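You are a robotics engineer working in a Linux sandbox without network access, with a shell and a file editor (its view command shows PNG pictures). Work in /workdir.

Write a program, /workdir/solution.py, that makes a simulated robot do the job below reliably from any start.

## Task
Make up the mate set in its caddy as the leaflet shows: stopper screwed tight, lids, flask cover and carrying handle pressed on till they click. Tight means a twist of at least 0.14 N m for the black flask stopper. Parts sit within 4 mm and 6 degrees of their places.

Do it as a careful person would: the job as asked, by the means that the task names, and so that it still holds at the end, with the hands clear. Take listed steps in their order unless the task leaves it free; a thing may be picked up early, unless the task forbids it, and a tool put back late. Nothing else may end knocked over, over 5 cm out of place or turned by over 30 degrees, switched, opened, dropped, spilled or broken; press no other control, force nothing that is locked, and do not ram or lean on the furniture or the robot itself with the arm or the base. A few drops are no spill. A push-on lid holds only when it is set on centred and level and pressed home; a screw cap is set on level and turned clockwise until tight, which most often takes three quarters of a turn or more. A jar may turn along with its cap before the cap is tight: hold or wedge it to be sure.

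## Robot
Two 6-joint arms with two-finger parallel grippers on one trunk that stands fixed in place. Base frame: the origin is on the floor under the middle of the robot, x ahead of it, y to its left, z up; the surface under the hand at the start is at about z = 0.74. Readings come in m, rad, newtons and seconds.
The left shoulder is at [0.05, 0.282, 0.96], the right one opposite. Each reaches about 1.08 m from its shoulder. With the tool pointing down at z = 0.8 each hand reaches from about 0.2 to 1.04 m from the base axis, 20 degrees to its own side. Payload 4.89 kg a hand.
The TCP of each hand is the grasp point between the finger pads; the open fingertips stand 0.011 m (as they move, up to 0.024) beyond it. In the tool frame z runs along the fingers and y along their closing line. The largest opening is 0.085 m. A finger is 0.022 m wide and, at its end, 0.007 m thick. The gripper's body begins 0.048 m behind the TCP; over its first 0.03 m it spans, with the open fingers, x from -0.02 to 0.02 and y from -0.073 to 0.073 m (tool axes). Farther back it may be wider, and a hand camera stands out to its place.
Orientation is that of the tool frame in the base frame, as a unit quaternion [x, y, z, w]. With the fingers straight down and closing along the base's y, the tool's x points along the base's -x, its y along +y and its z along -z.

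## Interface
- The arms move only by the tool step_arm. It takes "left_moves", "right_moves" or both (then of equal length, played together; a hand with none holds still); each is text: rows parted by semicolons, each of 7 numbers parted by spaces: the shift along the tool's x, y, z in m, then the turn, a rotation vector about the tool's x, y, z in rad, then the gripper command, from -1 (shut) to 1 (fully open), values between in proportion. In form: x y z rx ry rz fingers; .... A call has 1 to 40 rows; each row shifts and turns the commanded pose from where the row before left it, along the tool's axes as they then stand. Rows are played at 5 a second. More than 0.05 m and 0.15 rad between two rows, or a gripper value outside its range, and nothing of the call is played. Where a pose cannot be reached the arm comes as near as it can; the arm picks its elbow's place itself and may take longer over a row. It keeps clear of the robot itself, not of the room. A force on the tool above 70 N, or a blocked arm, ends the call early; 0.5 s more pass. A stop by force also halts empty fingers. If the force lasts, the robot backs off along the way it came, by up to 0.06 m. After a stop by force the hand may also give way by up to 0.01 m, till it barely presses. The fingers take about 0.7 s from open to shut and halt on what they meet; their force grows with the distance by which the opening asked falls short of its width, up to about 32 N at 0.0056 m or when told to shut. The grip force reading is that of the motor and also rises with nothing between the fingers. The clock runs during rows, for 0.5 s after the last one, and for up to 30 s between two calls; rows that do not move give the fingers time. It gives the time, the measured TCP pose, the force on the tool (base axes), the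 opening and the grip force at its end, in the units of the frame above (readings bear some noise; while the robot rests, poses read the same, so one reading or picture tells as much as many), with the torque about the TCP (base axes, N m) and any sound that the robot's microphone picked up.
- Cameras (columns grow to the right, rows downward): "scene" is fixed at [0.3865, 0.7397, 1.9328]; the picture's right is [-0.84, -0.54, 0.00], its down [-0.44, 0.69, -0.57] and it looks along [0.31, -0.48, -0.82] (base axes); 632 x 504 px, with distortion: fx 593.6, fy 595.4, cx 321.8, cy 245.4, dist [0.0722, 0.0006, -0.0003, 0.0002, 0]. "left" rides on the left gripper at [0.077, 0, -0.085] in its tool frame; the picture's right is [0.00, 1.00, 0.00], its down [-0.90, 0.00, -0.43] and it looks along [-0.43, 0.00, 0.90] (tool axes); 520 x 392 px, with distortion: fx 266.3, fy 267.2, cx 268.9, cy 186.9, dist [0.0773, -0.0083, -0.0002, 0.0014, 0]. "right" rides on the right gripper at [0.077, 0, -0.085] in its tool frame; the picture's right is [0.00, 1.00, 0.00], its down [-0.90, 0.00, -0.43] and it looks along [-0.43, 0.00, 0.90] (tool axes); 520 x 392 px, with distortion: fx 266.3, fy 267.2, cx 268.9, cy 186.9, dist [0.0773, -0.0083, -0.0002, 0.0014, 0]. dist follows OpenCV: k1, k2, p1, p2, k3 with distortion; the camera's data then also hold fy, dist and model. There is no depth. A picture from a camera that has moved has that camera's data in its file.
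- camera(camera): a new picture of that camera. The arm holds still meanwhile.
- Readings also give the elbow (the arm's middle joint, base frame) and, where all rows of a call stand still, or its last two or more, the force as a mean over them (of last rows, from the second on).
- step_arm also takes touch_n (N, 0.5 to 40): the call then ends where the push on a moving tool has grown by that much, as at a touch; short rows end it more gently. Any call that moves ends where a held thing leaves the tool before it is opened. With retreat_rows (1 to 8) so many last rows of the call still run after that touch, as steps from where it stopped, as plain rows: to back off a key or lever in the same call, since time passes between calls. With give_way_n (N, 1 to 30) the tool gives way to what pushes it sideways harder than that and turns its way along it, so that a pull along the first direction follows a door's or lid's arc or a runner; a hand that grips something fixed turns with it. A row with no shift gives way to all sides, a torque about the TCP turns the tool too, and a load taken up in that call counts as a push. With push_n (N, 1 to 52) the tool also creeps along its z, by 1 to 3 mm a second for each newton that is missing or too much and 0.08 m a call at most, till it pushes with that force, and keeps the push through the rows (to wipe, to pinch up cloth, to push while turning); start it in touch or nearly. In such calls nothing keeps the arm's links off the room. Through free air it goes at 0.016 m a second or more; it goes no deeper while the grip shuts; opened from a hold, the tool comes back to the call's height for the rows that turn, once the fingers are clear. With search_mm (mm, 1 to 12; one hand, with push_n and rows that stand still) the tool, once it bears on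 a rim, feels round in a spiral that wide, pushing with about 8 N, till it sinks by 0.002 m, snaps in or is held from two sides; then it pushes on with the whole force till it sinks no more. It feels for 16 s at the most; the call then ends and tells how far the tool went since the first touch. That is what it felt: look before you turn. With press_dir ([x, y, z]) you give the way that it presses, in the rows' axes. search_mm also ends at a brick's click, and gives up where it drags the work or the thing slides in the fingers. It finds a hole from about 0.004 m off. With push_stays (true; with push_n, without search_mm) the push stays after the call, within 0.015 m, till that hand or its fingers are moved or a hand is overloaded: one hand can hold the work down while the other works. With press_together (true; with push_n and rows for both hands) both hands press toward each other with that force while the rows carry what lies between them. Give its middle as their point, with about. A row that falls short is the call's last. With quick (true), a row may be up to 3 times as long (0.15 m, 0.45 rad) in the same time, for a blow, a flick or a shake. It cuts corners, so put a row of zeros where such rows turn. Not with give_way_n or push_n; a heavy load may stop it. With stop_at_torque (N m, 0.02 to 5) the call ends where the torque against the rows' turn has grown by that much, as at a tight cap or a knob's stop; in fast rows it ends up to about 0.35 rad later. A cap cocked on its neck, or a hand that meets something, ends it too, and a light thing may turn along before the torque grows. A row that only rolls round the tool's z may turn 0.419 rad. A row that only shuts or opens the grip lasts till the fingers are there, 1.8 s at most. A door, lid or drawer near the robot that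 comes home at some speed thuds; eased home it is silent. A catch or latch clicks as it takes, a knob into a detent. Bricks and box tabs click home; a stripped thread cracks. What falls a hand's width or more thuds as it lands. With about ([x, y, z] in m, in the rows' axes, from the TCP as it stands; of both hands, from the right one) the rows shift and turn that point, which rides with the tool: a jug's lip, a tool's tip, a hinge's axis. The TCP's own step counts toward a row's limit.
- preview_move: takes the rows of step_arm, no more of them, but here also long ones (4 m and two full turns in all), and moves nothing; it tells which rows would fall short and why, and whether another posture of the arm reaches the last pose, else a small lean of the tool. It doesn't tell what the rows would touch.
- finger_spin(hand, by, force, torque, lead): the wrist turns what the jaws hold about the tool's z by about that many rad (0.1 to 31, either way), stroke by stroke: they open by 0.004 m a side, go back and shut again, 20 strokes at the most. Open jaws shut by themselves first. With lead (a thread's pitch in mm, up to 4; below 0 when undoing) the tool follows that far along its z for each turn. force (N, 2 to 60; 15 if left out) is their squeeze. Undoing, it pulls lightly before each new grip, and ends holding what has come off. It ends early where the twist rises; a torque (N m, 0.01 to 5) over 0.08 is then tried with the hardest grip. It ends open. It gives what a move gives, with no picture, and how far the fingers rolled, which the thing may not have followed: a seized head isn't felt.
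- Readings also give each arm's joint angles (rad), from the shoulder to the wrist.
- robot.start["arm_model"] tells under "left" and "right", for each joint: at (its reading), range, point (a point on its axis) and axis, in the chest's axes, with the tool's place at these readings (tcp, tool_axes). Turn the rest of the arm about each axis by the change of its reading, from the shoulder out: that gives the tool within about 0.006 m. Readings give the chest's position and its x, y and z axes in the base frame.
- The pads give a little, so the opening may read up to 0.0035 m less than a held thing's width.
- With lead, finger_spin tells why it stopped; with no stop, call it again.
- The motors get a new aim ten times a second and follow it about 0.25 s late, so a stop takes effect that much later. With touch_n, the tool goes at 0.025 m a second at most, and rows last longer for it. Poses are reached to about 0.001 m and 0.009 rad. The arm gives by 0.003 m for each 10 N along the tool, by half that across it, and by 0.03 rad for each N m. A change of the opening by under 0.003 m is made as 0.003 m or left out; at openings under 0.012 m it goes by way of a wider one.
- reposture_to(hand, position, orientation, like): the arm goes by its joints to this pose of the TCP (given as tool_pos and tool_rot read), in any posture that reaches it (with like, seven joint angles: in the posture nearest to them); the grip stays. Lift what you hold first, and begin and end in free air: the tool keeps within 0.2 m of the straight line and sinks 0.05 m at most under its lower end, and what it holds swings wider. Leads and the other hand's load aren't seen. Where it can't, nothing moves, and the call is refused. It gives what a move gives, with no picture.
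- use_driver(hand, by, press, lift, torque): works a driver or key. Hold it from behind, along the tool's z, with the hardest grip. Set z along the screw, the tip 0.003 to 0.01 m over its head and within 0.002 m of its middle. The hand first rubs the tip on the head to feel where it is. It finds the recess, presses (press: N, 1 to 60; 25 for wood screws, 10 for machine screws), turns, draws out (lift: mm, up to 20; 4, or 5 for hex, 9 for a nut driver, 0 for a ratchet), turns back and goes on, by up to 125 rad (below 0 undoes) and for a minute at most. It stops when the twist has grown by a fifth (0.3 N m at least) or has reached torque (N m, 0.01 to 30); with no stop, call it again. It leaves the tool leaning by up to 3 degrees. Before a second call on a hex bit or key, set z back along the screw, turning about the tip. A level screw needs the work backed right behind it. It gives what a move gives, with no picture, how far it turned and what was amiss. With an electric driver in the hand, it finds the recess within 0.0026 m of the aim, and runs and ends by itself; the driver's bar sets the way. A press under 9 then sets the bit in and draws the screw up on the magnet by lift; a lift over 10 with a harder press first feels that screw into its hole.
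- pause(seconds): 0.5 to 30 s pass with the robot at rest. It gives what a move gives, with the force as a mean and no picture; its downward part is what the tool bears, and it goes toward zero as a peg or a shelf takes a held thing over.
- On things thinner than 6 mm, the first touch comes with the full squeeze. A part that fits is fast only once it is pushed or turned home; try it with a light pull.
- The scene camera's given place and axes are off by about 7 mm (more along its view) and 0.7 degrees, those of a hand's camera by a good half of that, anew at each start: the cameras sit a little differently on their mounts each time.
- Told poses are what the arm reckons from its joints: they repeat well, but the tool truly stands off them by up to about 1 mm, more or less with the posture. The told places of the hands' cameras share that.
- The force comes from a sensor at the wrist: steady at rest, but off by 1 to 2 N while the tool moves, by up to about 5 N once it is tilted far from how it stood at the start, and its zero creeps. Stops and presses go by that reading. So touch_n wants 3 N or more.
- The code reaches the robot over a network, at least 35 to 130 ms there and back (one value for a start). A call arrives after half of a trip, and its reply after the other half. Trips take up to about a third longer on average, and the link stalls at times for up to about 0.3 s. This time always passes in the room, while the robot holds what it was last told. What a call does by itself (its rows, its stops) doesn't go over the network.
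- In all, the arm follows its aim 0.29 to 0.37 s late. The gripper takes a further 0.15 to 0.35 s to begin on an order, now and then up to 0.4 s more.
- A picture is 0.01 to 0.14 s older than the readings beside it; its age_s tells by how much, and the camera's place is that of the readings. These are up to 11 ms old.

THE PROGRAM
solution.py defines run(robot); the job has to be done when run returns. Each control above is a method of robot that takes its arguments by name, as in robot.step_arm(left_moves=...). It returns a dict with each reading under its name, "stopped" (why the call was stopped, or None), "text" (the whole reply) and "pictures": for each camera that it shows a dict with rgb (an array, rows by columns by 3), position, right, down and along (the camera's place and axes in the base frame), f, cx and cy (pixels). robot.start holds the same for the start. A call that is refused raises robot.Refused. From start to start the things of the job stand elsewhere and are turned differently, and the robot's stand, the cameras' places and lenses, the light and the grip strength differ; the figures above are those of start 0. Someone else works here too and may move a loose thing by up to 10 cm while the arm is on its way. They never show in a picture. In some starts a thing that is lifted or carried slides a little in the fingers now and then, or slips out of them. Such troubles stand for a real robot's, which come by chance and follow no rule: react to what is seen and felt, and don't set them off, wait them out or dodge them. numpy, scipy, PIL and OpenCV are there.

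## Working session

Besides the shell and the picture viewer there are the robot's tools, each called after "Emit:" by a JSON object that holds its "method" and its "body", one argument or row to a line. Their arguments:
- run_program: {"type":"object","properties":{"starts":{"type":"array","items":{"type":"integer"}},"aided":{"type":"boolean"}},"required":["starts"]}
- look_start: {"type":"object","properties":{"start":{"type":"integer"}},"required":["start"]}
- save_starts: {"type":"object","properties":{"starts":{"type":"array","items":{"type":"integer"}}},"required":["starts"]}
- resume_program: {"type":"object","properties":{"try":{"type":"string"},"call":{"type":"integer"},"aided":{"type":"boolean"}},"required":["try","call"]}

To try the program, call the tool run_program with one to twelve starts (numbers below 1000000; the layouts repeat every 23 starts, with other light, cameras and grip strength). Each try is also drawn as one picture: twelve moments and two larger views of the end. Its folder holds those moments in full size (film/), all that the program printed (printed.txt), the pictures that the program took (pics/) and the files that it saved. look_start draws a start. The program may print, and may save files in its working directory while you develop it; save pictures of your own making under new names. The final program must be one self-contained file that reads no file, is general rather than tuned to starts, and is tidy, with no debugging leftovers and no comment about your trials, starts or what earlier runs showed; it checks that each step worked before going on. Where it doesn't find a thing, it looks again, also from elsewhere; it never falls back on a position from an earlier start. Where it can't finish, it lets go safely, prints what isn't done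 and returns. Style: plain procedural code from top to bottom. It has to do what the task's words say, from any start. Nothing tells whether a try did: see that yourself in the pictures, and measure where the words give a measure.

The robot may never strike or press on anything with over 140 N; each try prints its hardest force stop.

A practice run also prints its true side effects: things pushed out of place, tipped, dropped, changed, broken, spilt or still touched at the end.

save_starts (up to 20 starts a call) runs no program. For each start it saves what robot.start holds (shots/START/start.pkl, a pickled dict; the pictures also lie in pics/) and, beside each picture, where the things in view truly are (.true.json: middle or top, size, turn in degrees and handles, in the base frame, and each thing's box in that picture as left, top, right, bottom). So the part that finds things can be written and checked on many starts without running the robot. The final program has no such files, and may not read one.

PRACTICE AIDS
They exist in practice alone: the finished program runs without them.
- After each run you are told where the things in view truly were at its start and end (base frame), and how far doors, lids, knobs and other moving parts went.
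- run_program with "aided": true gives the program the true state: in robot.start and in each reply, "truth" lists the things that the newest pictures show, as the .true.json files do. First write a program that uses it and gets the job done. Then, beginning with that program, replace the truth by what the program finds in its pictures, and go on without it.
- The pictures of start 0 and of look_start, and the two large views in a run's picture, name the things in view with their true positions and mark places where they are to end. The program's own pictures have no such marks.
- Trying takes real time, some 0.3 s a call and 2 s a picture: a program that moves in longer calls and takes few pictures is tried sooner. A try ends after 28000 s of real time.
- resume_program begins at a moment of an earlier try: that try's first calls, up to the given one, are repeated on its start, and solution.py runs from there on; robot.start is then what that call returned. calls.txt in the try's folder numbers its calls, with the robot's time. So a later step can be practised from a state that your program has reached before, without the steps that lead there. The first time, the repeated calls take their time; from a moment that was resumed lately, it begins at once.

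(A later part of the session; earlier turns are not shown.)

```bash
cd /workdir; wc -l dev/p*.py; ls dev runs | head -120
```

```text
   87 dev/p1_geom.py
  133 dev/p2_shape.py
   81 dev/p3_parts.py
  252 dev/p4_arm.py
  246 dev/p5_see.py
  225 dev/p6_find.py
  216 dev/p7_track.py
  175 dev/p8_plan.py
  378 dev/p9_job.py
   15 dev/pic.py
 1808 total
dev:
all3.sh
base.py
build.py
calib0.py
devtail.py
e_go.py
e_screw.py
e_survey.py
e_tw.py
fit1.pkl
fit1.py
fit1b.pkl
fit1b.py
fit2.py
fit3.pkl
fit3.py
lab.py
mos.py
p1_geom.py
p2_shape.py
p3_parts.py
p4_arm.py
p5_see.py
p6_find.py
p7_track.py
p8_plan.py
p9_job.py
pic.py
refine.py
shapefit.py
st.py
state.pkl
sub.py
t_survey.py
x1.pkl
x1.py
x10.py
x11.py
x12.py
x13.py
x2.py
x20.py
x21.py
x22.py
x23.py
x24.py
x25.py
x26.py
x3.py
x4.py
x5.py
x6.pkl
x6.py
x7.py
x8.py
x9.py

runs:
003_start0
004_start4
005_start4
006_start16
007_start12
007_start15
007_start16
007_start18
008_start23
008_start24
008_start25
008_start27
008_start29
008_start30
008_start33
008_start34
008_start35
008_start43
008_start44
008_start45
009_start16
009_start27
010_start13
010_start16
011_start13
011_start16
011_start18
012_start13
013_start13
014_start13
015_start13
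016_start49
016_start51
016_start54
016_start55
016_start60
016_start63
018_start70
018_start71
018_start75
018_start79
018_start80
018_start84
018_start88
018_start89
```

```bash
cd /workdir/dev; cat p1_geom.py p2_shape.py p3_parts.py
```

```text
"""Makes up the mate set in its caddy, in the order of the leaflet.

Every thing is a model of cylinders and boxes. The models are fitted to the edges in the hand cameras' pictures, and
the same models keep the arms clear of the room. Each step is looked at afterwards and done again if it did not hold.
"""
import collections
import contextlib
import functools
import itertools

import cv2
import numpy as np
from scipy.spatial import cKDTree
from scipy.spatial.transform import Rotation

MM = 0.001
X, Y, Z = np.eye(3)
STILL = np.eye(4)
BOTH = (1, -1)


class Trouble(Exception):
    """A step did not go as planned."""


# ---------------------------------------------------------------- poses (4 x 4 matrices)

def unit(v):
    return np.asarray(v, float) / np.linalg.norm(v)


def pose(at=(0, 0, 0), axes=None):
    T = STILL.copy()
    T[:3, 3] = at
    if axes is not None:
        T[:3, :3] = axes
    return T


def turn(vector):
    return pose(axes=cv2.Rodrigues(np.asarray(vector, float))[0])


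def inverse(T):
    return np.linalg.inv(T)


def apply(T, points):
    return np.asarray(points) @ T[:3, :3].T + T[:3, 3]


def nudge(six):
    return pose(six[:3]) @ turn(six[3:])


def difference(A, B):
    """The shift and turn, in the axes of A, that lead from A to B."""
    D = inverse(A) @ B
    return np.r_[D[:3, 3], Rotation.from_matrix(D[:3, :3]).as_rotvec()]


def angle(a, b):
    return np.arccos(np.clip(np.dot(a, b), -1, 1))


def swing(a, b):
    """The shortest turn that takes direction a to direction b."""
    across = np.cross(a, b)
    if np.linalg.norm(across) < 1e-9:
        across = np.cross(a, X if abs(a[0]) < 0.9 else Y)
    return turn(unit(across) * angle(a, b))


def heading(T):
    return np.arctan2(T[1, 0], T[0, 0])


def flat(x, y, z, yaw):
    return pose([x, y, z]) @ turn(Z * yaw)


def compass(yaw):
    return np.array([np.cos(yaw), np.sin(yaw), 0.0])


def circle(count):
    return np.arange(count) * 2 * np.pi / count


# ---------------------------------------------------------------- models of the things (given in mm)

COLOURS = ['table', 'pine', 'brown', 'blue', 'green', 'red', 'yellow', 'white', 'black', 'steel', 'dark']


def rod(a, b, radius, colour='table', rims='', caps=''):
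    """A cylinder from a to b. Of its ends ('a', 'b'), rims names those that show an edge and caps the closed ones."""
    return dict(a=np.array(a) * MM, b=np.array(b) * MM, radius=radius * MM, colour=colour, rims=rims, caps=caps)


def drum(low, high, radius, colour='table', rims='ab', caps='', x=0, y=0):
    return rod([x, y, low], [x, y, high], radius, colour, rims, caps)


def box(xs, ys, zs, colour='table'):
    low, high = np.sort(np.array([xs, ys, zs]) * MM, axis=1).T
    return dict(middle=(low + high) / 2, half=(high - low) / 2, colour=colour)


def spread(a, b, step):
    count = max(1, int(round(np.linalg.norm(b - a) / step)))
    return a + np.outer((np.arange(count) + 0.5) / count, b - a)


def line(a, b, step=4):
    points = spread(np.array(a) * MM, np.array(b) * MM, step * MM)
    return np.hstack([points, np.tile(unit(np.subtract(b, a)), (len(points), 1))])


def ring(middle, radius, axis=Z):
    turns = circle(int(np.clip(round(radius * 1.6), 12, 40)))
    u, v = swing(Z, axis)[:3, :2].T
    out = np.outer(np.cos(turns), u) + np.outer(np.sin(turns), v)
    return np.hstack([(np.array(middle) + out * radius) * MM, np.cross(axis, out)])


def frame(xs, ys, z, step=4):
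    corners = [[xs[0], ys[0], z], [xs[1], ys[0], z], [xs[1], ys[1], z], [xs[0], ys[1], z]]
    return np.vstack([line(corners[i - 1], corners[i], step) for i in range(4)])


def cage(xs, ys, zs, step=4):
    posts = [line([x, y, zs[0]], [x, y, zs[1]], step) for x in xs for y in ys]
    return np.vstack([frame(xs, ys, zs[0], step), frame(xs, ys, zs[1], step)] + posts)


def model(rods=(), boxes=(), edges=(), **more):
    """Puts solids and edges together. The skin is a set of points on the solids, each with a normal and a colour."""
    edges, patches = [np.zeros((0, 6))] + list(edges), [(np.zeros((0, 3)), Z, 'table')]
    for r in rods:
        axis, size = unit(r['b'] - r['a']), r['radius'] / MM
        edges += [ring(r[end] / MM, size, axis) for end in r['rims']]
        for k, middle in enumerate(spread(r['a'], r['b'], 9 * MM)):
            points = ring(middle / MM, size, axis)[k % 3::3, :3]
            patches.append((points, (points - middle) / r['radius'], r['colour']))
        patches += [(ring(r[end] / MM, size * k, axis)[::2, :3], axis if end == 'b' else -axis, r['colour'])
                    for end in r['caps'] for k in (0.4, 0.8)]
    for b in boxes:
        ticks = [spread(-h * np.ones(1), h * np.ones(1), max(12 * MM, h / 6))[:, 0] for h in b['half']]
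        for k, sign in np.ndindex(3, 2):
            face = [b['half'][k] * BOTH[sign] if i == k else ticks[i] for i in range(3)]
            points = b['middle'] + np.stack(np.meshgrid(*face), -1).reshape(-1, 3)
            patches.append((points, np.eye(3)[k] * BOTH[sign], b['colour']))
    m = dict(more, edges=np.vstack(edges), skin=np.vstack([points for points, _, _ in patches]))
    m['normals'] = np.vstack([normals + 0 * points for points, normals, _ in patches])
    m['colours'] = np.array([COLOURS.index(colour) for points, _, colour in patches for _ in points], int)
    m['start'] = np.array([r['a'] for r in rods]).reshape(-1, 3)
    m['axis'] = np.array([unit(r['b'] - r['a']) for r in rods]).reshape(-1, 3)
    m['length'] = np.array([np.linalg.norm(r['b'] - r['a']) for r in rods])
    m['radius'] = np.array([r['radius'] for r in rods])
    m['middles'] = np.array([b['middle'] for b in boxes]).reshape(-1, 3)
    m['halves'] = np.array([b['half'] for b in boxes]).reshape(-1, 3)
    sides = [(k, c) for k, r in enumerate(rods) for c in spread(r['a'], r['b'], 4 * MM)]
    m['side_of'] = np.array([k for k, _ in sides], int)
    m['side_at'] = np.array([c for _, c in sides]).reshape(-1, 3)
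    m['hull'] = np.vstack([m['edges'][:, :3], m['skin']])
    m['centre'] = (m['hull'].min(0) + m['hull'].max(0)) / 2
    m['reach'] = np.linalg.norm(m['hull'] - m['centre'], axis=1).max()
    return m


def distance(m, points):
    """Signed distance of points, given in the model's axes, from its solids."""
    best = np.full(len(points), np.inf)
    if len(m['radius']):
        d = points[:, None] - m['start']
        along = (d * m['axis']).sum(2)
        out = np.sqrt(np.maximum((d * d).sum(2) - along ** 2, 0)) - m['radius']
        over = np.abs(along - m['length'] / 2) - m['length'] / 2
        best = (np.hypot(np.maximum(out, 0), np.maximum(over, 0)) + np.minimum(np.maximum(out, over), 0)).min(1)
    if len(m['halves']):
        d = np.abs(points[:, None] - m['middles']) - m['halves']
        best = np.minimum(best, (np.linalg.norm(np.maximum(d, 0), axis=2) + np.minimum(d.max(2), 0)).min(1))
    return best


def hidden(m, points, eye, grow):
    """Which points the model's solids, grown by that much, hide from the eye (all in the model's axes)."""
    rays = eye - points
    found = np.zeros(len(points), bool)
    if len(m['radius']):
        d = points[:, None] - m['start']
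        along, rate = (d * m['axis']).sum(2), rays @ m['axis'].T + 1e-12
        a = (rays * rays).sum(1)[:, None] - rate ** 2 + 1e-12
        b = (d * rays[:, None]).sum(2) - along * rate
        root = b * b - a * ((d * d).sum(2) - along ** 2 - (m['radius'] + grow) ** 2)
        half = np.sqrt(np.maximum(root, 0))
        low, high = (-grow - along) / rate, (m['length'] + grow - along) / rate
        enter = np.maximum(np.maximum((-b - half) / a, np.minimum(low, high)), 0)
        leave = np.minimum(np.minimum((-b + half) / a, np.maximum(low, high)), 1)
        found |= ((root > 0) & (enter < leave)).any(1)
    if len(m['halves']):
        d, rate = m['middles'] - points[:, None], rays[:, None] + 1e-12
        low, high = (d - m['halves'] - grow) / rate, (d + m['halves'] + grow) / rate
        found |= (np.maximum(np.minimum(low, high).max(2), 0) < np.minimum(np.maximum(low, high).min(2), 1)).any(1)
    return found


def outline(m, eye):
    """Points and directions of all edges of a model as seen from the eye, the sides of its rods included."""
    k = m['side_of']
    axis, radius = m['axis'][k], m['radius'][k][:, None]
    to_eye = eye - m['side_at']
    to_eye -= axis * (to_eye * axis).sum(1, keepdims=True)
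    far = np.maximum(np.linalg.norm(to_eye, axis=1, keepdims=True), 1e-9)
    cosine = np.minimum(radius / far, 1)
    middle = m['side_at'] + to_eye / far * radius * cosine
    across = np.cross(axis, to_eye / far) * radius * np.sqrt(1 - cosine ** 2)
    points = np.vstack([m['edges'][:, :3], middle + across, middle - across])
    real = np.r_[np.ones(len(m['edges']), bool), cosine[:, 0] < 0.95, cosine[:, 0] < 0.95]
    return points, np.vstack([m['edges'][:, 3:], axis, axis]), real


# ---------------------------------------------------------------- the set and its surroundings

DIVIDERS = ('divider 1', 'divider 2', 'divider 3')
POURERS = ('pourer 1', 'pourer 2')


def caddy_model():
    slots = (-68, 0, 68)
    walls = [box((-140.6, 140.6), (31 * s, 40 * s), (0, 46), 'brown') for s in BOTH]
    walls += [box((133 * s, 140.6 * s), (-40, 40), (0, 46), 'brown') for s in BOTH]
    tubes = [drum(3, 56, 10.6, 'dark', 'b', x=68 * s, y=-50) for s in BOTH]
    tubes += [drum(15, 46, 7.8, 'steel', 'b', x=147.8 * s) for s in BOTH]
    edges = [cage((-140.6, 140.6), (-39.8, 39.8), (0, 46)), frame((-133, 133), (-31, 31), 46)]
    edges += [ring([68 * s, -50, 56], 9.1) for s in BOTH] + [ring([147.8 * s, 0, 46], 5.6) for s in BOTH]
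    edges += [line([x + 4.5 * k, 31.5 * s, 46], [x + 4.5 * k, 34.5 * s, 46], 1.5) for x in slots for k in BOTH for s in BOTH]
    return model(tubes, walls + [box((-133, 133), (-31, 31), (0, 8), 'brown')], edges, kind='caddy', size=0.04)


def left_board_model():
    stands = [drum(0, 38, 11.5, 'pine', 'b', x=110, y=y) for y in (20, 80)] + [drum(0, 16, 17.2, 'pine', 'b', x=-90)]
    cleats = [box((x + 3.5 * s, x + 9 * s), (-90, -60), (0, 10), 'pine') for x in (10, 55, 100) for s in BOTH]
    return model(stands, [box((-139.6, 139.6), (-124.6, 124.6), (-11, 0), 'pine')] + cleats,
                 [frame((-139.6, 139.6), (-124.6, 124.6), 0)], kind='board', size=0.12)


def right_board_model():
    stands = [drum(0, 27, 8.8, 'pine', 'b', x=148 * s, y=-100) for s in BOTH]
    return model(stands, [box((-159.6, 159.6), (-119.7, 119.7), (-11, 0), 'pine')],
                 [frame((-159.6, 159.6), (-119.7, 119.7), 0)], kind='board', size=0.12)


def handle_model():
    rods = [rod([148 * s, 0, 0], [148 * s, 0, 190.5], 3.9, 'steel') for s in BOTH]
    rods += [rod([148 * s, 0, 190.5], [134.5 * s, 0, 204], 3.9, 'steel') for s in BOTH]
    rods += [rod([134.5 * s, 0, 204], [48 * s, 0, 204], 3.9, 'steel') for s in BOTH]
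    return model(rods + [rod([-48, 0, 204], [48, 0, 204], 9.9, 'brown', 'ab')], kind='arch', size=0.01)


def tin_model(colour):
    return model([drum(0, 64.5, 27.6, colour, caps='a'), drum(64.5, 76, 25, 'steel', 'b')],
                 edges=[ring([0, 0, 76], 22.7)], kind='round', size=0.027, colour=colour)


def cap_model(radius, height, top, colour):
    return model([drum(0, height - 1.5, radius, colour, 'a'), drum(height - 1.5, height, top, colour, 'b', 'b')],
                 edges=[ring([0, 0, 0], radius - 2.6)], kind='round', size=0.02, colour=colour)


MODELS = {
    'table': model(boxes=[box((600, 1400), (-1000, 1000), (-50, 0))]),
    'unseen': model(boxes=[box((600, 1400), (-1000, 1000), (0, 260))]),
    'beyond': model(boxes=[box((-200, 240), (-450, -150), (-11, 110))]),
    'leaflet': model(boxes=[box((0, 2), (-210, 210), (0, 297), 'white'), box((2, 40), (-205, 205), (25, 290), 'white')],
                     edges=[cage((0, 0.1), (-210, 210), (0, 297), 10)], kind='leaflet', size=0.1, colour='white'),
    'left board': dict(left_board_model(), colour='pine'),
    'right board': dict(right_board_model(), colour='pine'),
    'caddy': dict(caddy_model(), colour='brown'),
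    'flask': model([drum(0, 128, 27.6, 'blue', caps='a'), drum(128, 142, 24.2, 'steel', 'b')],
                   edges=[ring([0, 0, 142], 15.7)], kind='round', size=0.027, colour='blue'),
    'green tin': tin_model('green'),
    'red tin': tin_model('red'),
    'mate': model([drum(0, 66, 27.6, 'brown', 'a', 'a'), drum(66, 80, 28.2, 'steel')],
                  edges=[ring([0, 0, 80], 23.7)], kind='round', size=0.027, colour='brown'),
    'stopper': model([drum(0, 13.3, 12.9, 'black', 'a', 'a'), drum(13.3, 26.7, 19.9, 'black', caps='a'),
                      drum(26.7, 29, 18.4, 'black', 'b', 'b')], kind='round', size=0.014, colour='black'),
    'green lid': cap_model(28.4, 36, 28.3, 'green'),
    'red lid': cap_model(28.4, 36, 28.3, 'red'),
    'cover': cap_model(27.6, 40, 26.6, 'steel'),
    'straw': model([drum(0, 150, 3.3, 'steel', 'b')], kind='round', size=0.003, colour='steel'),
    'brush': model([drum(0, 40, 6.5, 'white'), drum(40, 60, 1, 'steel', ''), drum(60, 123, 5.8, 'yellow', '')],
                   kind='round', size=0.005, colour='yellow'),
    'handle': dict(handle_model(), colour='brown'),
}
MODELS.update(dict.fromkeys(DIVIDERS, model(
    boxes=[box((-3, 3), (-34.3, 34.3), (0, 66), 'brown')], edges=[cage((-3, 3), (-34.3, 34.3), (0, 66))],
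    kind='plate', size=0.01, colour='brown')))
MODELS.update(dict.fromkeys(POURERS, model(
    [drum(0, 8, 20.2, 'white', 'a'), drum(8, 10.3, 24.4, 'white', 'b', 'b'), drum(10.3, 26, 8.8, 'white', 'b')],
    edges=[ring([0, 0, 26.3], 5.7)], kind='round', size=0.014, colour='white')))
```

```bash
cd /workdir/dev; cat p4_arm.py
```

```text
# ---------------------------------------------------------------- the arms: what they reach and what they would touch

UPPER_ARM, FOREARM, SIDESTEP, WRIST, HAND = 0.425, 0.392, 0.134, 0.1, 0.242
LOWEST = np.array([-2.9, -1.6, 0.22, -1.1, 0.45, -2.92])
HIGHEST = np.array([2.9, 1.9, 2.7, 4.7, 2.7, 2.92])
WIDEST = 0.085
CAMERA = pose([0.077, 0, -0.085]) @ turn(-Y * 0.445) @ turn(Z * np.pi / 2)
HANDS = ('left', 'right')

arms = {}       # hand: its pose, opening, forces, camera mount and what it holds
world = {}      # name: pose of every thing that is known to rest somewhere


def other(hand):
    return HANDS[hand == 'left']


def dot(a, b):
    return (a * b).sum(-1)


def facing(at, yaw, lean=0.0):
    """The tool pose with the fingers down, leaning the way that the camera looks."""
    return pose(at) @ turn(Z * yaw) @ turn(Y * (np.pi - lean))


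def arm_plane(bearing):
    ahead = np.stack([np.cos(bearing), np.sin(bearing), np.zeros_like(bearing)], -1)
    return ahead, np.cross(Z, ahead)


def joints(hand, poses):
    """The joint angles for a stack of tool poses."""
    side, along = arms[hand]['side'], poses[..., :3, 2]
    wrist = poses[..., :3, 3] - along * HAND - arms[hand]['base']
    out = np.maximum(np.hypot(wrist[..., 0], wrist[..., 1]), SIDESTEP)
    bearing = np.arctan2(wrist[..., 1], wrist[..., 0]) + side * np.arcsin(SIDESTEP / out)
    ahead, left = arm_plane(bearing)
    link = np.cross(along, left)
    link /= np.linalg.norm(link, axis=-1, keepdims=True) + 1e-12
    u, v = dot(wrist - link * WRIST, ahead), (wrist - link * WRIST)[..., 2]
    elbow = np.arccos(np.clip((u * u + v * v - UPPER_ARM ** 2 - FOREARM ** 2) / (2 * UPPER_ARM * FOREARM), -1, 1))
    shoulder = np.arctan2(u, v) - np.arctan2(FOREARM * np.sin(elbow), UPPER_ARM + FOREARM * np.cos(elbow))
    pitch = shoulder + elbow + np.arctan2(link[..., 2], dot(link, ahead))
    yaw = np.arccos(np.clip(-side * dot(along, left), -1, 1))
    roll = -side * np.arctan2(dot(poses[..., :3, 1], link), -dot(poses[..., :3, 0], link))
    return np.stack([-side * bearing, shoulder, elbow, pitch, yaw, roll], -1)


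def reaches(hand, poses):
    q = joints(hand, poses)
    return ((q > LOWEST) & (q < HIGHEST)).all(-1)


def skeleton(hand, q):
    """For a stack of joint angles: the corners of the arm from the shoulder to the wrist, and the tool poses."""
    side, base = arms[hand]['side'], arms[hand]['base']
    ahead, left = arm_plane(-side * q[:, 0])
    shoulder, elbow, pitch, yaw, roll = (q[:, k, None] for k in range(1, 6))
    inward = -side * left * SIDESTEP
    bend = base + UPPER_ARM * (np.sin(shoulder) * ahead + np.cos(shoulder) * Z)
    end = bend + FOREARM * (np.sin(shoulder + elbow) * ahead + np.cos(shoulder + elbow) * Z)
    link = np.cos(pitch - shoulder - elbow) * ahead + np.sin(pitch - shoulder - elbow) * Z
    wrist = end + inward + link * WRIST
    along = np.sin(yaw) * np.cross(left, link) - side * np.cos(yaw) * left
    x = -np.cos(roll) * link + side * np.sin(roll) * np.cross(along, link)
    poses = np.tile(np.eye(4), (len(q), 1, 1))
    poses[:, :3] = np.stack([x, np.cross(along, x), along, wrist + along * HAND], -1)
    corners = [base + inward, bend + inward, bend, end, end - inward * 0.15, end + inward - link * 0.025, wrist,
               wrist - along * 0.025, wrist + along * 0.09]
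    return np.stack(corners, 1), poses


def fingertip(width):
    """How far the fingertips stand beyond the TCP."""
    return np.sqrt(0.0575 ** 2 - (width / 2 - 0.0057) ** 2) - 0.033


def gripper_balls(width):
    """Balls (x, y, z, radius) that cover the gripper and its camera."""
    tip, half = fingertip(width) / MM, width / 2 / MM
    finger = [(x, half + 3.5, tip - z, 3.5) for x in (-7.5, -2.5, 2.5, 7.5) for z in (3.5, 9, 15)]
    finger += [(x, half + y, tip, 0) for x in (-11, 11) for y in (0, 7)]
    finger += [(x, half + 7, tip - z, 7) for x in (-6, 6) for z in (16, 24, 32, 40)]
    for x in (-9, 9):
        finger += [(x, half + y, tip - 49, 12) for y in (9, 20)]
        finger += [(x, 13 + (half - 5.5) * k, -77 + (tip + 33) * k, 11) for k in (0.3, 0.65)]
        finger += [(x, 62 + (half - 37) * k, -88 + (tip + 37) * k, 14) for k in (0, 0.35, 0.7)]
    finger += [(x, 24, -84, 21) for x in (-12, 12)]
    body = [(0, 0, -z, 43) for z in (106, 125, 145)] + [(83, 0, -97, 26), (52, 0, -118, 20), (-46, 0, -128, 28)]
    return np.vstack([finger, np.array(finger) * [1, -1, 1, 1], body]) * MM


def arm_balls(hand, poses, width, load):
    """Middles (pose, ball, 3) and radii of the balls that cover an arm, its gripper and the points of its load."""
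    corners = skeleton(hand, joints(hand, poses))[0]
    links = [corners[:, k, None] + (corners[:, k + 1] - corners[:, k])[:, None] * np.linspace(0, 1, count)[:, None]
             for k, count in enumerate((8, 3, 18, 1, 6, 5, 1, 5))]
    balls = gripper_balls(width)
    if load is not None:
        balls = np.vstack([balls, np.c_[load, np.zeros(len(load))]])
    middles = np.concatenate(links + [balls[:, :3] @ poses[:, :3, :3].transpose(0, 2, 1) + poses[:, None, :3, 3]], 1)
    return middles, np.r_[np.full(11, 0.07), np.linspace(0.06, 0.042, 5), np.full(13, 0.042), np.full(18, 0.045), balls[:, 3]]


def load_of(hand):
    """Points on what the hand holds, in the tool's axes."""
    arm = arms[hand]
    return apply(arm['hold'], MODELS[arm['held']]['hull'][::3]) if arm['held'] else None


def gap_to_things(middles, radii, things):
    """The least distance, up to 0.04 m, of each set of balls from the things (name: pose)."""
    points, sizes = middles.reshape(-1, 3), np.tile(radii, len(middles))
    gaps = np.full(len(points), 0.04)
    for name, T in things.items():
        m = MODELS[name]
        low, high = apply(T, m['hull']).min(0) - 0.04, apply(T, m['hull']).max(0) + 0.04
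        near = np.flatnonzero((points[:, 2] - sizes < high[2]) & (points[:, 1] + sizes > low[1]))
        near = near[((points[near] + sizes[near, None] > low) & (points[near] - sizes[near, None] < high)).all(1)]
        if len(near):
            gaps[near] = np.minimum(gaps[near], distance(m, apply(inverse(T), points[near])) - sizes[near])
    return gaps.reshape(len(middles), -1).min(1)


def gap_to_arm(middles, radii, hand, at, width):
    """The least distance, up to 0.06 m, of each set of balls from an arm whose tool stands at that pose."""
    gaps = np.full(len(middles), 0.06)
    theirs, sizes = arm_balls(hand, at[None], width, load_of(hand))
    for middle, size in zip(theirs[0], sizes):
        if size > 0.006 and np.abs(middles[..., 1] - middle[1]).min() < 0.2:
            gaps = np.minimum(gaps, (np.linalg.norm(middles - middle, axis=2) - radii - size).min(1))
    return gaps


def clearance(hand, poses, width, load=None, things=None):
    """The least distance of the arm from the things, or from the room and the other arm; -1 where it cannot reach."""
    gaps = np.full(len(poses), -1.0)
    within = np.flatnonzero(reaches(hand, poses))
    if len(within):
        middles, radii = arm_balls(hand, poses[within], width, load)
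        gaps[within] = gap_to_things(middles, radii, world if things is None else things)
        if things is None:
            partner = arms[other(hand)]
            apart = gap_to_arm(middles, radii, other(hand), partner['at'], partner['width'])
            gaps[within] = np.minimum(gaps[within], apart - 0.01)
    return gaps


# ---------------------------------------------------------------- moving

def note_readings(reply, hands):
    for hand in hands:
        arm = arms[hand]
        arm['told'] = pose(reply[hand + '_tool_pos'], Rotation.from_quat(reply[hand + '_tool_rot']).as_matrix())
        arm['at'] = pose(arm['offset']) @ arm['told']
        arm['width'] = min(reply[hand + '_gripper_width'], WIDEST)
        arm['twist'] = reply[hand + '_moment'][2]
        arm['clicked'] = arm['clicked'] or any(sound in str(reply.get('heard')) for sound in ('snap', 'click'))
    return reply


def play(robot, hand, steps, **options):
    """Plays steps (shift and turn in the tool's axes) with the fingers as they were last told.

    Where the arm followed, its pose is reckoned from the steps, so that the noise of the readings does not add up.
    """
    arm = arms[hand]
    for first in range(0, len(steps), 40):
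        rows, aim = steps[first:first + 40], functools.reduce(np.matmul, map(nudge, steps[first:first + 40]), arm['at'])
        text = '; '.join(' '.join('%.6f' % v for v in [*row, arm['grip']]) for row in rows)
        reply = note_readings(robot.step_arm(**{hand + '_moves': text}, **options), [hand])
        if arm['held'] and (arm['width'] < 0.003 or 'left the tool' in str(reply['stopped'])):
            raise Trouble('the %s slipped out of the fingers' % arm['held'])
        if reply['stopped']:
            break
        if 'push_n' not in options and (np.abs(difference(aim, arm['at'])) < [0.002] * 3 + [0.02] * 3).all():
            arm['at'] = aim
    return reply


def steps_along(poses):
    return [difference(A, B) for A, B in zip(poses, poses[1:])]


def straight(A, B, step=0.04):
    """Poses on the straight way from A to B."""
    six = difference(A, B)
    count = int(max(np.linalg.norm(six[:3]) / step, np.linalg.norm(six[3:]) / 0.12)) + 1
    return np.array([A @ nudge(six * k) for k in np.linspace(0, 1, count + 1)])


def sweep(hand, A, B, step):
    """Poses on the way from A to B on which every joint turns evenly."""
    first, last = joints(hand, np.array([A, B]))
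    for count in range(1, 200):
        poses = skeleton(hand, np.linspace(first, last, count + 1))[1]
        shifts = np.linalg.norm(np.diff(poses[:, :3, 3], axis=0), axis=1)
        turns = np.arccos(np.clip(((poses[1:, :3, :3] * poses[:-1, :3, :3]).sum((1, 2)) - 1) / 2, -1, 1))
        if shifts.max() < step and turns.max() < step * 3:
            break
    return poses


def raised(hand, T, height):
    """The pose straight above T, drawn in towards the shoulder where the arm is too short for that."""
    T = pose(Z * max(height - T[2, 3], 0)) @ T
    inward = unit((arms[hand]['base'] - T[:3, 3]) * [1, 1, 0])
    for _ in range(30):
        if joints(hand, T)[2] < LOWEST[2]:
            T = pose(inward * 0.01) @ T
    return T


def route(hand, goal, margin=0.02):
    """The corners of the lowest free way to the goal: up, across and down.

    An empty hand that has far to go passes over the tallest of the loose things, wherever they may stand by now.
    """
    start, width, load = arms[hand]['at'], arms[hand]['width'], load_of(hand)
    ends = np.minimum(clearance(hand, np.array([start, goal]), width, load) - 0.002, margin)
    aloft = 0.94 if load is None and np.linalg.norm((goal - start)[:2, 3]) > 0.05 else 0
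    for needed in (margin, 0.006):
        for height in np.arange(max(min(start[2, 3], goal[2, 3]), aloft), 1.3, 0.03):
            up, down = raised(hand, start, height), raised(hand, goal, height)
            legs = (straight(start, up, 0.01), sweep(hand, up, down, 0.02), straight(down, goal, 0.01))
            if all(clearance(hand, legs[k], width, load).min() >= least
                   for k, least in ((1, needed), (0, min(ends[0], needed)), (2, min(ends[1], needed)))):
                return start, up, down, goal
    raise Trouble('there is no free way for the %s hand' % hand)


def travel(robot, hand, goal):
    """Goes to the goal round everything that is known."""
    start, up, down, goal = route(hand, goal)
    step = 0.035 if arms[hand]['held'] else 0.047
    way = np.concatenate([straight(start, up, step), sweep(hand, up, down, step), straight(down, goal, step), [goal]])
    reply = play(robot, hand, steps_along(way))
    if reply['stopped'] or np.linalg.norm(arms[hand]['at'][:3, 3] - goal[:3, 3]) > 0.01:
        raise Trouble('the %s hand did not arrive: %s' % (hand, reply['stopped']))


def glide(robot, hand, goal, step=0.03, **options):
    """Goes straight to the goal; tells why it stopped short, if it did."""
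    return play(robot, hand, steps_along(straight(arms[hand]['at'], goal, step)), **options)['stopped']


def set_fingers(robot, hand, width):
    arms[hand]['grip'] = float(np.clip(2 * width / WIDEST - 1, -1, 1))
    play(robot, hand, [np.zeros(6)] * 2)
```

```bash
cd /workdir/dev; cat p8_plan.py
```

```text
# ---------------------------------------------------------------- choosing grips

STANDOFF = 0.07     # the hand comes to a grip, and leaves it, from this far back along its fingers
LIFT = 0.06         # and lifts a thing off, and lowers it, from this high up
ENDWISE = pose([0, 0, 0.038]) @ turn(X * np.pi / 2)
ROUND_BAR = [pose(Z * 0.204) @ turn(X * a) @ pose(-Z * 0.204) for a in (-1.57, -1.2, -0.8, 0.8, 1.2, 1.57)]
GRIPS = {   # width; height on the axis that the pads hold, its distance from their tips and from their middle (mm); cost; axes
    'flask': [(55.2, 112, 16, 0, 0), (55.2, 85, 12, 0, 0.2), (55.2, 100, 6, 0, 0.5)],
    'mate': [(56.4, 68, 16, 0, 0), (56.4, 70, 6, 4, 0.3), (55.2, 45, 8, 0, 0.6)],
    'stopper': [(40, 22, 6, 0, 0), (40, 21, 4, 5, 0.2), (40, 22, 10, 0, 0.3), (28, 7, 5, 4, 0.6)],
    'cover': [(55.2, 24, 15, 0, 0), (55.2, 26, 6, 4, 0.3)],
    'straw': [(6.6, 132, 14, 0, 0), (6.6, 100, 1.5, 0, 0.5)],
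    'brush': [(11.6, 105, 14, 0, 0), (11.6, 95, 4, 0, 0.5)],
    'handle': [(19.8, 204, 13, 0, 0), (19.8, 204, 7, 0, 0.3), *[(19.8, 204, 6, 0, 1, site) for site in ROUND_BAR]],
    'caddy': [(9, 36, 12, 0, 0, flat(0, 0.0355 * s, 0, yaw)) for s in BOTH for yaw in (0, np.pi)],
    **dict.fromkeys(('green tin', 'red tin'), [(55.2, 56, 13, 0, 0), (55.2, 56, 6, 4, 0.3), (55.2, 40, 8, 0, 0.6),
                                               (76, 10, 6, 0, 2.5, ENDWISE)]),
    **dict.fromkeys(('green lid', 'red lid'), [(56.8, 22, 14, 0, 0), (56.8, 24, 6, 4, 0.3)]),
    **dict.fromkeys(DIVIDERS, [(68.6, 56, 12, 0, 0), (68.6, 57, 4, 5, 0.3), (68.6, 54, 0, 6, 0.6),
                               (6, 54, 14, 0, 0.7, turn(Z * np.pi / 2))]),
    **dict.fromkeys(POURERS, [(17.6, 19, 6.5, 0, 0), (17.6, 18, 4, 6, 0.2), (48.8, 9.5, 4, 0, 0.8)])}


def grips_for(name, steepest):
    """Tool poses in a thing's axes, each with the width there and a cost, the cheapest first."""
    grips = []
    for (width, height, depth, aside, cost, *site), degrees in itertools.product(GRIPS[name], range(-150, 151, 10)):
        pitch = np.radians(degrees)
        pads = pose([-np.sign(pitch) * aside * MM, 0, depth * MM - fingertip(width * MM)])
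        G = (site[0] if site else STILL) @ facing(Z * height * MM, 0, pitch) @ pads
        if angle(G[:3, 2], -Z) < np.radians(steepest + 1) and (cost < 1 or abs(degrees) <= 10):
            grips.append((G, width * MM, cost + abs(pitch) + 0.1 * (pitch > 0)))
    return sorted(grips, key=lambda grip: grip[2])


def twins(name, T):
    """The poses in which a thing looks the same as at T."""
    count = {'round': 24, 'caddy': 1}.get(MODELS[name]['kind'], 2)
    return np.array([T @ turn(Z * a) for a in circle(count)])


def ease_of(q):
    """How far the joints are from their limits."""
    return np.minimum(np.minimum(q - LOWEST, HIGHEST - q).min(-1), 0.5) - 0.05 * np.abs(q[..., 5])


def best_stance(hand, name, T, G, width):
    """How the hand best stands at grip G of a thing at T: its merit, the room it has, its pose and its opening."""
    tools = twins(name, T) @ G
    tools = tools[reaches(hand, tools) & reaches(hand, tools @ pose(-Z * STANDOFF)) & reaches(hand, pose(Z * LIFT) @ tools)]
    others = {known: U for known, U in world.items() if known != name and not (name == 'caddy' and known in packed)}
    best = (-1, -1, None, None)
    if len(tools):
        shut = np.minimum(clearance(hand, tools, width, None, others), clearance(hand, pose(Z * LIFT / 2) @ tools, width, None, others))
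        tools, shut = tools[shut > 0], shut[shut > 0]
    if not len(tools):
        return best
    ease = ease_of(joints(hand, tools))
    for spare in (0.024, 0.014, 0.007):
        opening = min(width + spare, WIDEST)
        way = np.concatenate([tools @ pose(-Z * STANDOFF * k) for k in (0, 0.25, 0.55, 1)])
        room = clearance(hand, way, opening, None, {**others, name: T}).reshape(4, -1).min(0)
        merit = np.minimum(room, 0.01) + 0.5 * np.minimum(shut, 0.01) + 0.004 * ease
        k = merit.argmax()
        if merit[k] > best[0]:
            best = (merit[k], min(room[k], shut[k]), tools[k], opening)
        if best[1] > 0.008:
            break
    return best


def plan_move(name, start, goals, steepest):
    """The best way to take a thing at start and leave it at the first of the goals that can be served; or None."""
    grips = grips_for(name, steepest)
    taking = functools.lru_cache(None)(lambda k, hand: best_stance(hand, name, start, *grips[k][:2]))
    for goal in goals:
        best = None
        for (k, (G, width, cost)), hand in itertools.product(enumerate(grips), HANDS):
            if best and best['merit'] > 0.012 - 0.006 * cost:
                break
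            take = taking(k, hand)
            leave = best_stance(hand, name, goal, G, width) if take[1] > 0.001 else take
            merit = min(take[0], leave[0]) + 0.1 * max(take[0], leave[0]) - 0.006 * cost
            if min(take[1], leave[1]) > 0.001 and (not best or merit > best['merit']):
                best = dict(merit=merit, hand=hand, name=name, width=width, take=inverse(start) @ take[2], opening=take[3],
                            grip=G, goal=goal)
                best.update(leave=leave[2] @ inverse(G), parting=leave[3], room=(take[1], leave[1]))  # DEV
        if best:
            return best


def caddy_places():
    """Poses for the caddy at which the hands reach their parts' places; with room round it and off the edge at first."""
    m, places = MODELS['caddy'], []
    others = {name: T for name, T in world.items() if name not in ['table', 'caddy', *packed]}
    for x, y, k in np.ndindex(9, 31, 10):
        T = flat(0.69 + 0.01 * x, 0.01 * y - 0.12, world['table'][2, 3], (k // 5 - 0.5) * np.pi + (k % 5 - 2) * 0.15)
        points = apply(T, m['edges'][::5, :3])
        far = max(np.linalg.norm(apply(T, [-X * end, X * end])[:, :2] - arms[hand]['base'][:2], axis=1).max()
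                  for hand, end in zip(HANDS, (0.102, 0.07)))
        if points[:, 0].min() > 0.635 and far < 0.9:
            cost = 3 * max(far - 0.86, 0) - min(T[0, 3], 0.74) + 0.01 * abs(k % 5 - 2) + 0.004 * abs(difference(world['caddy'], T)[5])
            places.append((cost, T, points))
    gaps = gap_to_things(np.array([points for _, _, points in places]), np.zeros(len(places[0][2])), others)
    merits = [np.minimum(gap, 0.03) * 4 - cost for gap, (cost, _, _) in zip(gaps, places)]
    return [places[k][1] for k in np.argsort(merits)[::-1] if gaps[k] > 0.008]


def free_spots(name, near):
    """Level places near the robot with room round them, the best first."""
    marks = np.vstack([apply(T, MODELS[known]['hull']) for known, T in world.items() if known not in (name, 'table')])
    marks = marks[marks[:, 2] > ground(marks) + 0.003]
    places = table_grid(0.015)
    sides = sorted(world.get(board, STILL)[1, 3] for board in FIXTURES[:2])
    places = places[(places[:, 0] > 0.67) & (places[:, 0] < 0.9) & (places[:, 1] > sides[0] - 0.06) & (places[:, 1] < sides[1] + 0.1)]
    places[:, 2] = ground(places)
    rim = np.array([compass(a) for a in circle(12)]) * (min(MODELS[name]['reach'], 0.035) + 0.008)
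    places = places[(ground(places[:, None] + rim) == places[:, 2:]).all(1)]
    room = cKDTree(marks[:, :2]).query(places[:, :2])[0]
    out = np.min([np.linalg.norm(places[:, :2] - arm['base'][:2], axis=1) for arm in arms.values()], axis=0)
    merit = np.minimum(room, 0.085) - 0.04 * np.linalg.norm(places - near, axis=1) - np.maximum(out - 0.83, 0)
    spots = []
    while len(spots) < 4 and np.isfinite(merit.max()):
        spots.append(places[merit.argmax()])
        merit[np.linalg.norm(places - spots[-1], axis=1) < 0.06] = -np.inf
    return spots


def resting_poses(name, near, upright=True, lying=True):
    """Poses in which a thing can be left at a free spot: upright, or else lying with its top towards the robot."""
    m, spots = MODELS[name], np.array(free_spots(name, near))
    ways = [STILL] if upright and (name in DIVIDERS or name not in RACKS) else []
    ways += [turn(Z * a) @ turn((X if name == 'handle' else Y) * np.pi / 2) for a in (3.1, 2.4, 3.9, 1.6, 4.7) if lying]
    return [T for R in ways for T in settle(m, R, m['centre'], spots)]


def plan_aside(name, **ways):
    return plan_move(name, world[name], resting_poses(name, world[name][:3, 3], **ways), 150)


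def plan_clearing(name):
    """A move that takes the nearest loose neighbour away from a thing, or None."""
    hull = apply(world[name], MODELS[name]['hull'])
    gaps = {known: distance(MODELS[known], apply(inverse(T), hull)).min() for known, T in world.items()
            if known in LOOSE[1:] and known != name and known not in packed and known not in RACKS}
    for known in sorted(gaps, key=gaps.get):
        plan = gaps[known] < 0.06 and plan_aside(known)
        if plan:
            return plan


def plan_screwing():
    """Which hand holds the flask, its pose, and the poses through which the other hand can turn the stopper."""
    flask, best = world['flask'], (0, None, None, None)
    tops = np.array([facing(flask[:3, 3] + Z * (0.147 + fingertip(0.04)), yaw) for yaw in circle(24)])
    others = {name: T for name, T in world.items() if name not in ('flask', 'stopper')}
    for helper in HANDS:
        worker = other(helper)
        turns = tops[np.argsort(-arms[worker]['side'] * joints(worker, tops)[:, 5])]
        free, balls = clearance(worker, turns, 0.056, None, others) > 0.008, arm_balls(worker, turns, 0.056, None)
        grips = [facing(Z * height, 0, lean) for height in (0.093, 0.1) for lean in (1.4, 1.3)]
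        for tool in np.concatenate([twins('flask', flask) @ G for G in grips]) if free.any() else ():
            room = clearance(helper, tool @ np.array([pose(-Z * STANDOFF * k) for k in (0, 0.3, 0.6, 1.2)]), 0.075, None, world).min()
            if room > 0.003:
                apart = gap_to_arm(*balls, helper, tool, 0.055)
                clear = np.flatnonzero(free & (apart > 0.018))
                stroke = max(np.split(clear, np.flatnonzero(np.diff(clear) > 1) + 1), key=len)[1:16]
                merit = min(room, 0.008) + 0.0005 * len(stroke) + 0.004 * ease_of(joints(helper, tool)) + 0.3 * np.median(apart)
                if len(stroke) > 4 and merit > best[0]:
                    best = (merit, helper, tool, turns[stroke])
    if not best[1]:
        raise Trouble('there is no way to hold the flask and turn its stopper')
    return best[1:]
```

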